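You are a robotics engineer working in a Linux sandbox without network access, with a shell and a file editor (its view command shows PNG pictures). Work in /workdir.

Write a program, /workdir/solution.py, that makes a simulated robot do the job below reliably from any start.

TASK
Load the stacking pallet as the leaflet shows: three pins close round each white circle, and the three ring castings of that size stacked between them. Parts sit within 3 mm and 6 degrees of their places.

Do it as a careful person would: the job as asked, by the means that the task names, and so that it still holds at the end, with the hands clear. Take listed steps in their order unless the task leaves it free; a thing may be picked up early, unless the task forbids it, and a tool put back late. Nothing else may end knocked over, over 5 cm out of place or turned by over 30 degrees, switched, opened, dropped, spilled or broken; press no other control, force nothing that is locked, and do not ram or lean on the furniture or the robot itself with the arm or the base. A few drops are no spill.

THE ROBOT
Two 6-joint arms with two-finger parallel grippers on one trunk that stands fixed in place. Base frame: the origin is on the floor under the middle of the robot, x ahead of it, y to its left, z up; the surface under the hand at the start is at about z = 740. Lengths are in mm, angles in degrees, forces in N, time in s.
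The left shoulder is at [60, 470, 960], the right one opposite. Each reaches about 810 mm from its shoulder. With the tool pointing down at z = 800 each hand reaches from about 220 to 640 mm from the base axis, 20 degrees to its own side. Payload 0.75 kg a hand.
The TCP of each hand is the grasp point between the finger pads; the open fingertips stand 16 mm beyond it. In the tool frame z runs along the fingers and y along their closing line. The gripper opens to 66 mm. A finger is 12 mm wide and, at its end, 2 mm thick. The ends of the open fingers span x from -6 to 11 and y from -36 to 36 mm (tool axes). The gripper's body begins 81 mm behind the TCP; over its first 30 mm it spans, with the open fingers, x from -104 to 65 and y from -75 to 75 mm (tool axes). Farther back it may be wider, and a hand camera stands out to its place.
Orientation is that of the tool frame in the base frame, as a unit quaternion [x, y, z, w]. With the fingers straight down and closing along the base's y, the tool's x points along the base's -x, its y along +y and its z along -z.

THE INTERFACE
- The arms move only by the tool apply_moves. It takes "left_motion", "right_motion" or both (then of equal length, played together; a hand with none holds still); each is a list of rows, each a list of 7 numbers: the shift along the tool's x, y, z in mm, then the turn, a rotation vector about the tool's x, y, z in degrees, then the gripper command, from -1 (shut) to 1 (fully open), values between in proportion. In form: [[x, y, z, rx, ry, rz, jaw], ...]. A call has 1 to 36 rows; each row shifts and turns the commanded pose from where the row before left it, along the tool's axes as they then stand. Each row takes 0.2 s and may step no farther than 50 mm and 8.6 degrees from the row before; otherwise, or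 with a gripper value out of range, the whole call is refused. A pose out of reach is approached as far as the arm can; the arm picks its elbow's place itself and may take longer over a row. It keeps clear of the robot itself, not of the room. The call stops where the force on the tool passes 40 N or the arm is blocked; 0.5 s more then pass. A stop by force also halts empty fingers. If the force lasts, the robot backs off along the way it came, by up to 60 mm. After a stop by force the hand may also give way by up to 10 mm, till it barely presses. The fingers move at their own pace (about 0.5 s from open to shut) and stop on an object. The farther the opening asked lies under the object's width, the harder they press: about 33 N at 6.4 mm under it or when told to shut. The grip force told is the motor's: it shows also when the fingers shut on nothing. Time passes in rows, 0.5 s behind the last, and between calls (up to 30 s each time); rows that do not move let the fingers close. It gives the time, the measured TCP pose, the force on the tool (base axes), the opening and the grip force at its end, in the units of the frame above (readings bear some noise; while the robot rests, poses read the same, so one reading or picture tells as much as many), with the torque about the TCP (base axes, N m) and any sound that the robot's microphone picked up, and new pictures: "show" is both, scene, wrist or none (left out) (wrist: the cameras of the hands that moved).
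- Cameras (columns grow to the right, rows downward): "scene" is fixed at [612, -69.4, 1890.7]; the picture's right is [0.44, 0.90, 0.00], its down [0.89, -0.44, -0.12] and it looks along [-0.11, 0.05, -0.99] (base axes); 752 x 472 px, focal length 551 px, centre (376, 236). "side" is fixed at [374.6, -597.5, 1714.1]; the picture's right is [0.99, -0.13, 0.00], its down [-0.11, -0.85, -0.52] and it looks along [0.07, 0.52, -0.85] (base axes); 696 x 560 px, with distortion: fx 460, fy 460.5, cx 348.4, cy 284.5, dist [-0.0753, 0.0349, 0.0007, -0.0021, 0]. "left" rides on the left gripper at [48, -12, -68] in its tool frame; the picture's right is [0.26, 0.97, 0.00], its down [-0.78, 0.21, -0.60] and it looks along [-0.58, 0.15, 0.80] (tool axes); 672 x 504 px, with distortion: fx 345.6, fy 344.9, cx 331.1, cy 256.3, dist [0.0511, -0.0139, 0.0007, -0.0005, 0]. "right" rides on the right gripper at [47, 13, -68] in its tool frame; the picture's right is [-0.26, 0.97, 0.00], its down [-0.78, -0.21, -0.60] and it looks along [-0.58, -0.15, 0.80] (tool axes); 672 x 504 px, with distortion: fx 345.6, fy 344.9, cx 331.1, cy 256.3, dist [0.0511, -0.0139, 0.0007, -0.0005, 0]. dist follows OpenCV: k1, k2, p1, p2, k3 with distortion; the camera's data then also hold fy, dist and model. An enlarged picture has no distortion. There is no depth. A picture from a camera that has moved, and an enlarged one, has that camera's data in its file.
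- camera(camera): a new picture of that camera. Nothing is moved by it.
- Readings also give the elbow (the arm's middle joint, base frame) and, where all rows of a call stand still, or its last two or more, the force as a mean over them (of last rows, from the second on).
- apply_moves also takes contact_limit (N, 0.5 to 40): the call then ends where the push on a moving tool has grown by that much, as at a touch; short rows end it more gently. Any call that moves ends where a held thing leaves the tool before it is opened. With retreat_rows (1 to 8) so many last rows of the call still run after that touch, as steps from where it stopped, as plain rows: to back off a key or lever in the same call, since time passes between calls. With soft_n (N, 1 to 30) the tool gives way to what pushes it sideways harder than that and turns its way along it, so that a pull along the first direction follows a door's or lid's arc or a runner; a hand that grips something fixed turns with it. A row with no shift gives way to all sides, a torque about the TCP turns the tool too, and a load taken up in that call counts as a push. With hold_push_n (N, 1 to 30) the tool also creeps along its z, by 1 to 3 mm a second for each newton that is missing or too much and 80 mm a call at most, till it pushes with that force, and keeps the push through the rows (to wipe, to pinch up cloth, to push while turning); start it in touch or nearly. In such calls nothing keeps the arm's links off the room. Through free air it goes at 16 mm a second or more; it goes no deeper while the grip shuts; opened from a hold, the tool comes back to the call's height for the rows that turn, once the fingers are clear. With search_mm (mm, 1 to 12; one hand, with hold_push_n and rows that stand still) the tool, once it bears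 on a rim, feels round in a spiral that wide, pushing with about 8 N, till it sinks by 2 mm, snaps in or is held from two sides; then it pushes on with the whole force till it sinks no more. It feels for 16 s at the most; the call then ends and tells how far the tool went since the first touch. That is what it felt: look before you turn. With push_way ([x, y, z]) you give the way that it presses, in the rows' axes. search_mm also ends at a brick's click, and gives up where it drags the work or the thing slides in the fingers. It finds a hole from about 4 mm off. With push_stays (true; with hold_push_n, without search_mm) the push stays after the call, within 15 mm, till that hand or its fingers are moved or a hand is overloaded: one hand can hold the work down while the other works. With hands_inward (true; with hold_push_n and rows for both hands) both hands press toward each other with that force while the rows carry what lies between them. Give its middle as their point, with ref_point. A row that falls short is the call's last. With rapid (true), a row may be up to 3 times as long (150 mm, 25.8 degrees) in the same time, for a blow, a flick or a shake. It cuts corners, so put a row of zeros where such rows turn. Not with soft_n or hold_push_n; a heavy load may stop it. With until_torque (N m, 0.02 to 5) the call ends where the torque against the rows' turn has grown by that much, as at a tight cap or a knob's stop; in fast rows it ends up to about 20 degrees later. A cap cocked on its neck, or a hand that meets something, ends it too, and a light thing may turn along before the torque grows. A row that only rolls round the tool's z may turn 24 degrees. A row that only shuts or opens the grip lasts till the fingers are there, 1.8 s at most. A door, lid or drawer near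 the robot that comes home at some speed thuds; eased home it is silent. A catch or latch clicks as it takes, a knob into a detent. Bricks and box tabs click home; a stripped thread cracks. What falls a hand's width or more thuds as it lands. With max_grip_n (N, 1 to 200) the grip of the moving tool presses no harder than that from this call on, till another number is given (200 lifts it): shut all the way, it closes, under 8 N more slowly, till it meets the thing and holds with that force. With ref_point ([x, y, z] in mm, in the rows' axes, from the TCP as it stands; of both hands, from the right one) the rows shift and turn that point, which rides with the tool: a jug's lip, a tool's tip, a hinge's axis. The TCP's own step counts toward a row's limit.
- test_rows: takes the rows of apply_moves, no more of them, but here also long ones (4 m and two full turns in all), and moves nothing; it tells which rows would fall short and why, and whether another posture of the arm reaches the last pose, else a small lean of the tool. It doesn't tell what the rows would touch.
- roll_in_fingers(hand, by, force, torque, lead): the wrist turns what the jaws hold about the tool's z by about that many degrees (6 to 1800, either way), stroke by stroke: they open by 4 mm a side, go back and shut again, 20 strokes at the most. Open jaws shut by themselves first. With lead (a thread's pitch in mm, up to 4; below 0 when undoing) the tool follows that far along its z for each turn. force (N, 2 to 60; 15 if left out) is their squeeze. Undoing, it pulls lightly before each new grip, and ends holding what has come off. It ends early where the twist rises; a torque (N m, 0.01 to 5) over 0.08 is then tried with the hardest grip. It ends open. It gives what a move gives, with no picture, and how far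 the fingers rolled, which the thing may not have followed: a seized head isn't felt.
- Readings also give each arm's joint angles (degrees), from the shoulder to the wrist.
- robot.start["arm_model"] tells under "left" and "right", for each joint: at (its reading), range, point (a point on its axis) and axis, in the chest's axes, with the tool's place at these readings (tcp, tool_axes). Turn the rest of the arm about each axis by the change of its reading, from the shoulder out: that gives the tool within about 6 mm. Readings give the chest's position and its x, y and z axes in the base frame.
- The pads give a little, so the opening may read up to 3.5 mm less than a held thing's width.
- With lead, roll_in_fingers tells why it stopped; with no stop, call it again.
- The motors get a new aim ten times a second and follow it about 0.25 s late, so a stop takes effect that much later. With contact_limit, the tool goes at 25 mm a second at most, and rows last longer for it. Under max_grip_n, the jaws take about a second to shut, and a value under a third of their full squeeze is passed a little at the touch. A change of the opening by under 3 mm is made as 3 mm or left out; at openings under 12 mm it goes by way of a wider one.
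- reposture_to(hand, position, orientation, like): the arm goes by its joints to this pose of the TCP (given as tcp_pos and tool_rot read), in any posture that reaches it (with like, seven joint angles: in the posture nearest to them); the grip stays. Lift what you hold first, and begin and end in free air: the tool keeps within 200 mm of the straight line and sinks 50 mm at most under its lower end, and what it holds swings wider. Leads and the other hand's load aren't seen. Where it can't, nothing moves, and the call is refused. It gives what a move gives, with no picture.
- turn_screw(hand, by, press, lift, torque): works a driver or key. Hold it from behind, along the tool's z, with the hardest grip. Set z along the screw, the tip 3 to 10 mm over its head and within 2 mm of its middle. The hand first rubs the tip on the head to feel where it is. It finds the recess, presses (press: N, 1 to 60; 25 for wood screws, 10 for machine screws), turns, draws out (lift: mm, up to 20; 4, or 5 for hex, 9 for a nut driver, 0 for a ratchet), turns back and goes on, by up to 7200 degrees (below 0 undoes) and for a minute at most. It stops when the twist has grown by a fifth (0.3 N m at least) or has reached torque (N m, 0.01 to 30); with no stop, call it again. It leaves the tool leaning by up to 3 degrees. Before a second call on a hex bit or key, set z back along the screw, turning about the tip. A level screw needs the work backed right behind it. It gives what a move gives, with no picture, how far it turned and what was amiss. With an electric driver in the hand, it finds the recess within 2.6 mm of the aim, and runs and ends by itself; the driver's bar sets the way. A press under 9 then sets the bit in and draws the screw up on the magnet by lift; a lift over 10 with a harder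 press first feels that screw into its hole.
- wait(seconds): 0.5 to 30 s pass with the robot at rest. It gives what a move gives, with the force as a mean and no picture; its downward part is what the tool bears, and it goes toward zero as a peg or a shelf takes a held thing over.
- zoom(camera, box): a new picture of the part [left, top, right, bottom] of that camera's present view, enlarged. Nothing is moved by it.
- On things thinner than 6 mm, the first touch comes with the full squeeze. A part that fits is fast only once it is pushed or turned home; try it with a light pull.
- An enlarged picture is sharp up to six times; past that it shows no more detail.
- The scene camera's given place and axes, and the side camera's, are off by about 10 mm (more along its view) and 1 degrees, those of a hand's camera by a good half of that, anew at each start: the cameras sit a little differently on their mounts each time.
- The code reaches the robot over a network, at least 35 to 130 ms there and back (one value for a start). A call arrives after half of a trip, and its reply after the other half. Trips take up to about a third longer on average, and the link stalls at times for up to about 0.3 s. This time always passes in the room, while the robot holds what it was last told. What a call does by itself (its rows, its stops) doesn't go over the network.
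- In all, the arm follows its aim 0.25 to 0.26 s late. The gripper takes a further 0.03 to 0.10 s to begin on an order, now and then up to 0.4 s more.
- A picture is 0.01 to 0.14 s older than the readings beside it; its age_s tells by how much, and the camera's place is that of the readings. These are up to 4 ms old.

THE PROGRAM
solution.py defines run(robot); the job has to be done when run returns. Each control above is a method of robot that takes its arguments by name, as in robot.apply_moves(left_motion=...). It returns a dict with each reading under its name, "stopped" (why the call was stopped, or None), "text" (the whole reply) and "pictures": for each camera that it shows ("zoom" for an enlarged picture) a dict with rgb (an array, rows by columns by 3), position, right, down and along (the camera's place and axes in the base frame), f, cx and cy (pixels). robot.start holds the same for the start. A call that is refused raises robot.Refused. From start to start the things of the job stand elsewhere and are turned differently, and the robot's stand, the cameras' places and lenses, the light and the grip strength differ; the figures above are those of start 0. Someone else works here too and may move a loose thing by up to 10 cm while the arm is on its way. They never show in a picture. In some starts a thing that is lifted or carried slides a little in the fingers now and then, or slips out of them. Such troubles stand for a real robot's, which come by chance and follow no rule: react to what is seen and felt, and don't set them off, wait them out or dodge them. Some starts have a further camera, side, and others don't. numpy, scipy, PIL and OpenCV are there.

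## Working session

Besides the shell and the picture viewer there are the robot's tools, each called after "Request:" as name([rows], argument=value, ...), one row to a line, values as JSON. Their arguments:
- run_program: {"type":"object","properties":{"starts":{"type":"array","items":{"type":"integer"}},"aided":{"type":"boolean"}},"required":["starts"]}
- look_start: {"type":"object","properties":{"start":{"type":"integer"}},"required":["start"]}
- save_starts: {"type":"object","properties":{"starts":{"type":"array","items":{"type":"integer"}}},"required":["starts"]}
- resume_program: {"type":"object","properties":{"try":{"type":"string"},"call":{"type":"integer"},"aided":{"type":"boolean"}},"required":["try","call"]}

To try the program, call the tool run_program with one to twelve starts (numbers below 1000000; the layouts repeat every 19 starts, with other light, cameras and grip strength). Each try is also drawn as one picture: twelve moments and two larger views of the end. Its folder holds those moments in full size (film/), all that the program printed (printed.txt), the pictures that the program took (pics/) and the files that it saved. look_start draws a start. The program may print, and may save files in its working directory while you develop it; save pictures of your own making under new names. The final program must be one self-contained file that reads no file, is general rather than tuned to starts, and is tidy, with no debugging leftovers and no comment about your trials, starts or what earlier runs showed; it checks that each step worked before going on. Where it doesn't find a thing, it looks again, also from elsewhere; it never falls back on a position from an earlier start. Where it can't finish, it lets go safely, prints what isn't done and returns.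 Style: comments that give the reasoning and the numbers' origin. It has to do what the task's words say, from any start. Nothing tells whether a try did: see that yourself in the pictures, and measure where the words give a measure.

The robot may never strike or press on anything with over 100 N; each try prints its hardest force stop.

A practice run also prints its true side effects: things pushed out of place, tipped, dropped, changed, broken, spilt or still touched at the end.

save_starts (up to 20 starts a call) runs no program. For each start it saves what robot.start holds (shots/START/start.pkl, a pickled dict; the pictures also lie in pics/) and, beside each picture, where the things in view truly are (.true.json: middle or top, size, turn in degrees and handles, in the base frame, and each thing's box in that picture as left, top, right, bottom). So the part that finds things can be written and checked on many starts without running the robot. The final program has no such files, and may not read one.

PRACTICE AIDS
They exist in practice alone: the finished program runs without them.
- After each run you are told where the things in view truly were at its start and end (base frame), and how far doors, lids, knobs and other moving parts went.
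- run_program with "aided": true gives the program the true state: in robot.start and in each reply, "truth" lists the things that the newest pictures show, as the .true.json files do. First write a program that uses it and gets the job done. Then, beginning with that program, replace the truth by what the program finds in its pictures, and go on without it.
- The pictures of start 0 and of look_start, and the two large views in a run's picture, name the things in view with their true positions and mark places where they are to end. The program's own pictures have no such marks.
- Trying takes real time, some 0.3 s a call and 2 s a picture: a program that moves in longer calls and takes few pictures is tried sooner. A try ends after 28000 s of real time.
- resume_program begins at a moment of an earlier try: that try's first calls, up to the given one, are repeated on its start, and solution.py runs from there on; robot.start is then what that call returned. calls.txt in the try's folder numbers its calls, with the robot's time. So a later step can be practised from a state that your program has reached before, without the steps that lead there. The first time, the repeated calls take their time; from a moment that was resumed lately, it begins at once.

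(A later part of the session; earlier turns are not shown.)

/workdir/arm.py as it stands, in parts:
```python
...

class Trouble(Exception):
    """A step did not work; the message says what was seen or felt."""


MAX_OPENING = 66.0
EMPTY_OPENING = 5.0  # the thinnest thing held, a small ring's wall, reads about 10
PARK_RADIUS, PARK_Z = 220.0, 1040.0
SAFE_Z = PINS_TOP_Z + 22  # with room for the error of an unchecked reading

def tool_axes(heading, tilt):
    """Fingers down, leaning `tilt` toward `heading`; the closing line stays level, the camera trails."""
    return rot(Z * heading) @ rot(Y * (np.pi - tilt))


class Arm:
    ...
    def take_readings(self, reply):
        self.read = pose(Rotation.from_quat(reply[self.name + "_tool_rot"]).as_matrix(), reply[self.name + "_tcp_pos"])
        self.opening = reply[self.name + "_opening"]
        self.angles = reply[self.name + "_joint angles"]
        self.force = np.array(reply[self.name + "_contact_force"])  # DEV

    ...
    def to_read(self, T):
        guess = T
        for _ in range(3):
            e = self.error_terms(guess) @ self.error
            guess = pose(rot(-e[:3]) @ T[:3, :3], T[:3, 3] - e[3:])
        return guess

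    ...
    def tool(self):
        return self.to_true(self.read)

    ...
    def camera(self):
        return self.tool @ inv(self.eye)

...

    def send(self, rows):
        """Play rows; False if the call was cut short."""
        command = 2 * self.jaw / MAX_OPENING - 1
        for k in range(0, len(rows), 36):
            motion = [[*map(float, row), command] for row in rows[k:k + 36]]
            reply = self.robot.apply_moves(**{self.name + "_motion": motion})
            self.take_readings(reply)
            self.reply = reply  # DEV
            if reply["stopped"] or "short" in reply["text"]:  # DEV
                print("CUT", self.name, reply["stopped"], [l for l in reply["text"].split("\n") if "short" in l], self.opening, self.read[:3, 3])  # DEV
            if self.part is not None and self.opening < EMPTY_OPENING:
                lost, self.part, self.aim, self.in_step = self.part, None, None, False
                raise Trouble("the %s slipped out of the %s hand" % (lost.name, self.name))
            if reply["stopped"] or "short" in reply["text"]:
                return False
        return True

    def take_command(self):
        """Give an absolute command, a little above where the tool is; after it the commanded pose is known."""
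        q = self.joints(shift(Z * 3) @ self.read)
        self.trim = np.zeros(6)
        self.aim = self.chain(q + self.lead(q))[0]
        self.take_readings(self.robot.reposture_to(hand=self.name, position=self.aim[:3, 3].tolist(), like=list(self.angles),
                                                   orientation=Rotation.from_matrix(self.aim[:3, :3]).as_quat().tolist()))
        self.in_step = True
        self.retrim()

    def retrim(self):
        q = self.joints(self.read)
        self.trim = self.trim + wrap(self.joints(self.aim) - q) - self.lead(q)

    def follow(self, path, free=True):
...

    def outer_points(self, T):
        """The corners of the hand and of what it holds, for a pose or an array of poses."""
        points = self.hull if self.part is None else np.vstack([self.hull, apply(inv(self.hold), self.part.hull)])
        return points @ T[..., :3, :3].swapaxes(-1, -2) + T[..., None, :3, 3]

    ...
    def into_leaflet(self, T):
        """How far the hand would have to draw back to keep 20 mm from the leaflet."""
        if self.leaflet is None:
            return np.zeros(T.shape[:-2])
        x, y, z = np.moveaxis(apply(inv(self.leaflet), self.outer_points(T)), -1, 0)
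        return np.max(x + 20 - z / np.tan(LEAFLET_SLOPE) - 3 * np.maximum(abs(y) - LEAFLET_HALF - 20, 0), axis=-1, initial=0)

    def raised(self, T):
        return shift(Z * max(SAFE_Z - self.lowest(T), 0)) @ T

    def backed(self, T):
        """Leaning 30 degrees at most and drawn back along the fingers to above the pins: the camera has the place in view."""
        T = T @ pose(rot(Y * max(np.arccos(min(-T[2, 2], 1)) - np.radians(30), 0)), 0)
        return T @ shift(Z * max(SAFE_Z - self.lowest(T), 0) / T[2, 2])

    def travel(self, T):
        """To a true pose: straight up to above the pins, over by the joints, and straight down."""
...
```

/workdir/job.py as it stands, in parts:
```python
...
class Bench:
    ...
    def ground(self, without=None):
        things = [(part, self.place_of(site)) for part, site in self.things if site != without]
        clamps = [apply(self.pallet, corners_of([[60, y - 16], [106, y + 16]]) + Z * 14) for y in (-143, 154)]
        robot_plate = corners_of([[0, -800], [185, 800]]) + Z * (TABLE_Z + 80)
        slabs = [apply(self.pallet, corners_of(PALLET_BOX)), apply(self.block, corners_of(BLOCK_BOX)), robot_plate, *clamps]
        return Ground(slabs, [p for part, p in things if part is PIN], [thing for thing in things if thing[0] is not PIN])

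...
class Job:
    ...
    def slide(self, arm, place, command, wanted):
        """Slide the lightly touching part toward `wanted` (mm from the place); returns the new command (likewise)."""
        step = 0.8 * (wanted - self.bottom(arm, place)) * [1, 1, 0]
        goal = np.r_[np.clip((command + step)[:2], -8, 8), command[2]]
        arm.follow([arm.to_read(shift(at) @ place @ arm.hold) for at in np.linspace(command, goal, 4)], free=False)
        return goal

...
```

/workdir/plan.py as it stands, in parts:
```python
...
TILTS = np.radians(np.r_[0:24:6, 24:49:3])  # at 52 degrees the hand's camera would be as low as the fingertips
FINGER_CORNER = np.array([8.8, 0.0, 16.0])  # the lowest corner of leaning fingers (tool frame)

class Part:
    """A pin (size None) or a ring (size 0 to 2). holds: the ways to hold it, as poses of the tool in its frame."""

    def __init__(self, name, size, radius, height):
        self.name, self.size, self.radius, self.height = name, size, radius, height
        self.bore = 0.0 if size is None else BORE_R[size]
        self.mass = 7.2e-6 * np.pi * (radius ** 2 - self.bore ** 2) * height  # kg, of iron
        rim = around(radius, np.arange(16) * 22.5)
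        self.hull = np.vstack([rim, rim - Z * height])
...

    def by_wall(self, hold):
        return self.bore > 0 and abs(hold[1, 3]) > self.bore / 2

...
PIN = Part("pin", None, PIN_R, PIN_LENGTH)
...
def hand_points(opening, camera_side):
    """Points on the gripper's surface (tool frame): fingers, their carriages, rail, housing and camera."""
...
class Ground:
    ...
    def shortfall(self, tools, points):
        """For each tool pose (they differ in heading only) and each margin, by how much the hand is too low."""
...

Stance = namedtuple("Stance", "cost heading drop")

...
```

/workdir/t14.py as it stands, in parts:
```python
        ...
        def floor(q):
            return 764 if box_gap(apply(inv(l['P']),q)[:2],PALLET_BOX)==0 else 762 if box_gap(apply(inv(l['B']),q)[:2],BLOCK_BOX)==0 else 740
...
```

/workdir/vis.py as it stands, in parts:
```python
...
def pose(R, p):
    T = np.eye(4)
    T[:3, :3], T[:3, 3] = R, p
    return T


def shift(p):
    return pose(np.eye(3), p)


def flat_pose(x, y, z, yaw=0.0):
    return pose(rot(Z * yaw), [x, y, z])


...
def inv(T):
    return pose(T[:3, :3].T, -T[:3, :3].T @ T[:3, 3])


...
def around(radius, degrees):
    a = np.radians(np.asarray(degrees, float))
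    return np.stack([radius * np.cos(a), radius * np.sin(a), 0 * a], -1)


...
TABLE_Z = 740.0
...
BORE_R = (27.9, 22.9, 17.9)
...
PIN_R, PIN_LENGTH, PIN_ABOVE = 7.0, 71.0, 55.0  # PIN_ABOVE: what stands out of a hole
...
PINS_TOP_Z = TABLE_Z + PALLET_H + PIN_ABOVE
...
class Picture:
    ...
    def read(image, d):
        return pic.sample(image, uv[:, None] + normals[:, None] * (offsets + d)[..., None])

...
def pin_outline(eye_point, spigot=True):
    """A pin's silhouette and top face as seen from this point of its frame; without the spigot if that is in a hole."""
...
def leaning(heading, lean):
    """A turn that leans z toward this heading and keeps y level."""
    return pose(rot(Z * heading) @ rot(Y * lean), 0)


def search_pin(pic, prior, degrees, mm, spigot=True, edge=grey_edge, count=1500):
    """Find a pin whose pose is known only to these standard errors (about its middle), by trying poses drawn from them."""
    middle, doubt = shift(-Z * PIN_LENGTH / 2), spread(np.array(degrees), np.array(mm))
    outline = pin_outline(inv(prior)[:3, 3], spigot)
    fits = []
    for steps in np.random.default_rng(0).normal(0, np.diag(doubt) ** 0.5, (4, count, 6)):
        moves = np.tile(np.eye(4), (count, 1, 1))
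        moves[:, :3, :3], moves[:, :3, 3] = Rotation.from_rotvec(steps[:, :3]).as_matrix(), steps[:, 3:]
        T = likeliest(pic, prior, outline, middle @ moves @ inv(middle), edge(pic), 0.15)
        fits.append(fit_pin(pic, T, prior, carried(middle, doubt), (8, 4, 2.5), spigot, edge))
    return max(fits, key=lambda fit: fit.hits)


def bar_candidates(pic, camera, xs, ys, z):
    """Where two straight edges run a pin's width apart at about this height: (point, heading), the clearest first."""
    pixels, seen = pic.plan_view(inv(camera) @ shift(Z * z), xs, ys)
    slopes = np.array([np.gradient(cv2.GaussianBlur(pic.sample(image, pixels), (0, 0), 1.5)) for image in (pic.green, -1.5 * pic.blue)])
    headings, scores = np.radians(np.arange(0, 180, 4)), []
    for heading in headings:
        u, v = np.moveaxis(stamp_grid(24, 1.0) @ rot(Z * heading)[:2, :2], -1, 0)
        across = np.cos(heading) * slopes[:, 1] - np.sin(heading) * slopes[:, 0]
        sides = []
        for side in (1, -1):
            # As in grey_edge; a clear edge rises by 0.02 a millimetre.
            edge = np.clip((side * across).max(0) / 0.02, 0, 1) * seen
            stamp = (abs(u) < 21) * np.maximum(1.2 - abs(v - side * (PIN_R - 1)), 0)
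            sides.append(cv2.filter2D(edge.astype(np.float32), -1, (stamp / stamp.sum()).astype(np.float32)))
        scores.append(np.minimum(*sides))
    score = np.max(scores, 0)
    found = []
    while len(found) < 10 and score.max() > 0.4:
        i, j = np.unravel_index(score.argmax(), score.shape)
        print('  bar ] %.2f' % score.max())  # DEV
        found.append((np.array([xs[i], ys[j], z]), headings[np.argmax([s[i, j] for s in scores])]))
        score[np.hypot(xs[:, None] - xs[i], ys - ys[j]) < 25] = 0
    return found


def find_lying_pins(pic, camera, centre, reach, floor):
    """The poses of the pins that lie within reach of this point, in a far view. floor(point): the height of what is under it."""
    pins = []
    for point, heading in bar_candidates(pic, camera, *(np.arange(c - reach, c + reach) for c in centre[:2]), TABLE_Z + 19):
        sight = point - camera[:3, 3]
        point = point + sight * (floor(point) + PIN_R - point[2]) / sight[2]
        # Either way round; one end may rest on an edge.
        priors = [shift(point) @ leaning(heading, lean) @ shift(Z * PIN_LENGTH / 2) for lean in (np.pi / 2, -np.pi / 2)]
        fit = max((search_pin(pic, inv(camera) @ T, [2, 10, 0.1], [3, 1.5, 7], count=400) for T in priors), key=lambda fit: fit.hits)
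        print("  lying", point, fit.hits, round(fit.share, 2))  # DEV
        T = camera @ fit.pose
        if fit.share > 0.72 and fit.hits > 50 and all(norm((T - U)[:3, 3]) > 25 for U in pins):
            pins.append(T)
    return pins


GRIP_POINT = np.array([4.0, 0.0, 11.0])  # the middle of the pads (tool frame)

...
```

```bash
cd /workdir && mkdir -p old && cp vis.py arm.py plan.py job.py old/ && python3 - <<'EOF'
s=open('vis.py').read()
s=s.replace("def search_pin(pic, prior, degrees, mm, spigot=True, edge=grey_edge, count=1500):","def search_pin(pic, prior, degrees, mm, lying, count=1500):")
s=s.replace("    outline = pin_outline(inv(prior)[:3, 3], spigot)\n    fits = []","    outline, edge = pin_outline(inv(prior)[:3, 3], lying), grey_edge if lying else any_edge\n    fits = []")
s=s.replace("(8, 4, 2.5), spigot, edge))","(8, 4, 2.5), lying, edge))")
s=s.replace("print('  bar ] %.2f' % score.max())  # DEV\n        ","")
s=s.replace("len(found) < 10 and score.max() > 0.4","len(found) < 10 and score.max() > 0.65")
a=s.index("def find_lying_pins"); b=s.index("GRIP_POINT = np.array")
s=s[:a]+'''def find_lying_pins(pic, camera, centre, floor):
    """Fits (base frame) of the pins that lie round this point in a far view. floor(point): the height of what is under it."""
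    fits = []
    for point, heading in bar_candidates(pic, camera, *(np.arange(c - 170, c + 170) for c in centre[:2]), TABLE_Z + 19):
        sight = point - camera[:3, 3]
        point = point + sight * (floor(point) + PIN_R - point[2]) / sight[2]
        # Either way round. One end may rest on an edge, but that shows only from near by.
        priors = [shift(point) @ leaning(heading, lean) @ shift(Z * PIN_LENGTH / 2) for lean in (np.pi / 2, -np.pi / 2)]
        fit = max((search_pin(pic, inv(camera) @ T, [2, 2, 0.1], [2, 1.5, 7], True, 400) for T in priors), key=lambda fit: fit.hits)
        print("  lying", point, fit.hits, round(fit.share, 2))  # DEV
        if fit.share > 0.62 and fit.hits > 35:
            fits.append(fit._replace(pose=camera @ fit.pose))
    return fits


'''+s[b:]
open('vis.py','w').write(s)

s=open('arm.py').read()
s=s.replace('''class Trouble(Exception):
    """A step did not work; the message says what was seen or felt."""
''','''class Trouble(Exception):
    """A step did not work; the message says what was seen or felt. lost_at: where a pin was last, if one has gone."""

    def __init__(self, message, lost_at=None):
        super().__init__(message)
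        self.lost_at = lost_at
''')
s=s.replace("SAFE_Z = PINS_TOP_Z + 22  # with room for the error of an unchecked reading","SAFE_Z = PINS_TOP_Z + 27  # with room for a held pin to slide, or a fallen one to stand on its spigot, and for the readings' error")
s=s.replace('''    def send(self, rows):''','''    def send(self, rows, **options):''')
s=s.replace('''apply_moves(**{self.name + "_motion": motion})''','''apply_moves(**{self.name + "_motion": motion}, **options)''')
s=s.replace('''                raise Trouble("the %s slipped out of the %s hand" % (lost.name, self.name))''','''                raise Trouble("the %s slipped out of the %s hand" % (lost.name, self.name), self.tool[:3, 3] if lost is PIN else None)''')
s=s.replace('''    def outer_points(''','''    def limit_grip(self, newtons=200):
        """Squeeze no harder than this from now on; 200 lifts the limit."""
        self.send([np.zeros(6)] * 5, max_grip_n=newtons)

    def outer_points(''')
s=s.replace('''        self.take_readings(self.robot.reposture_to(hand=self.name, position=self.aim[:3, 3].tolist(), like=list(self.angles),
                                                   orientation=Rotation.from_matrix(self.aim[:3, :3]).as_quat().tolist()))
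        self.in_step = True
''','''        try:
            self.take_readings(self.robot.reposture_to(hand=self.name, position=self.aim[:3, 3].tolist(), like=list(self.angles),
                                                       orientation=Rotation.from_matrix(self.aim[:3, :3]).as_quat().tolist()))
        except self.robot.Refused as e:
            print("REFUSED", e)  # DEV
            # The estimate will do until the next travel.
            return
        self.in_step = True
''')
open('arm.py','w').write(s)

s=open('plan.py').read()
a=s.index("class Part:"); b=s.index("    def by_wall(")
s=s[:a]+'''def pin_hold(tilt, depth):
    """The tool's pose in a pin's frame, with the pads' middle this far below the top."""
    R = tool_axes(0, tilt)
    return pose(R, [0, 0, -depth] - R @ GRIP_POINT)


def tilt_of(hold):
    return np.arctan2(hold[0, 2] * hold[1, 1], -hold[2, 2])


class Part:
    """A pin (size None) or a ring (size 0 to 2).

    holds: the ways to hold it while it is upright, each as the tool's pose in its frame and a cost (see best_stance).
    """

    def __init__(self, name, size, radius, height):
        self.name, self.size, self.radius, self.height = name, size, radius, height
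        self.bore = 0.0 if size is None else BORE_R[size]
        self.mass = 7.2e-6 * np.pi * (radius ** 2 - self.bore ** 2) * height  # kg, of iron
        rim = around(radius, np.arange(16) * 22.5)
        self.hull = np.vstack([rim, rim - Z * height])
        # Convex pieces that cover the part with a millimetre to spare, and leave a ring's bore open.
        self.pieces = [self.hull * [1.15, 1.15, 1]] if size is None else [
            np.vstack([around(r, [a, a + 20]) - Z * z for r in (self.bore - 1, radius + 1.5) for z in (0, height)]) for a in range(0, 360, 20)]
        self.holds = []
        for tilt in TILTS:
            R, cost = tool_axes(0, tilt), 1.5 * (1 - np.cos(tilt))  # other things alike, an upright hand is better
            if size is None:
                # On the straight part of the shank; the deeper hold leaves more of it should the pin slide.
                self.holds += [(pin_hold(tilt, 26), cost), (pin_hold(tilt, 20), cost + 0.7)]
                continue
            # By the wall, the fingertips level with the underside. A leaning finger crosses the bore on a
            # slant, so it goes in ahead of the middle; leaning too far, it no longer lies flat on the wall.
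            if height * np.tan(tilt + 0.2) < self.bore:
                for side in (1, -1):
                    corner = [8 * np.tan(tilt) - 5 * np.cos(2 * tilt), side * (radius + self.bore) / 2, 0.5 - height]
                    self.holds.append((pose(R, corner - R @ FINGER_CORNER), cost))
            # Across the outside, if the fingers open that far: this reaches farthest, the more so with the very tips.
            if 2 * radius < MAX_OPENING - 5 and tilt > np.radians(25):
                self.holds += [(pose(R, [x, 0, 0.5 - height] - R @ FINGER_CORNER), cost + extra) for x, extra in ((-1, 1), (-10, 4))]

'''+s[b:]
a=s.index('Stance = namedtuple')
s=s[:a]+'''Stance = namedtuple("Stance", "cost place drop")

TURNS = np.radians(np.arange(-120, 121, 4))  # of the hand's heading from the arm's
TURN_POSES = np.array([flat_pose(0, 0, 0, turn) for turn in TURNS])


def best_stance(arm, ground, hold, place, openings, may_drop=0.0, most_strain=1.3):
    """How the arm best has a part, held so, at this place: its pose, or its point if it may be turned about the vertical.

    may_drop: how far above the place the hand may have to stop for want of room.
    """
    turns, places = np.zeros(1), place[None]
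    if place.ndim == 1:
        turns, places = TURNS, flat_pose(*place, np.arctan2(*(place - arm.shoulder)[1::-1])) @ TURN_POSES
    tools = places @ hold
    radial = tools[len(tools) // 2]
    strain = np.max([arm.strain(tools @ inv(radial) @ arm.to_read(T)) for T in (radial, arm.raised(radial), arm.backed(radial))], axis=0)
    easy = np.flatnonzero(strain < most_strain)
    easy = easy[arm.into_leaflet(tools[easy]) == 0]
    if len(easy) == 0:
        return Stance(np.inf, None, 0.0)
    low = ground.shortfall(tools[easy], np.vstack([hand_points(opening, -arm.outward) for opening in openings]))
    drop = np.minimum(low[:, 1], may_drop)
    low = np.clip(low - drop[:, None], 0, 10)
    # Counted alike: an arm at half its strain, a margin of 3.5 mm not kept, and a fall of 4 mm.
    cost = 4 * strain[easy] ** 2 + low @ [0, 0.1, 0.04] + drop / 4 + 0.1 * turns[easy] ** 2
    cost[low[:, 0] > 0] = np.inf
    best = cost.argmin()
    return Stance(cost[best], places[easy[best]], drop[best])
'''
open('plan.py','w').write(s)
EOF
```

```text
(no output)
```

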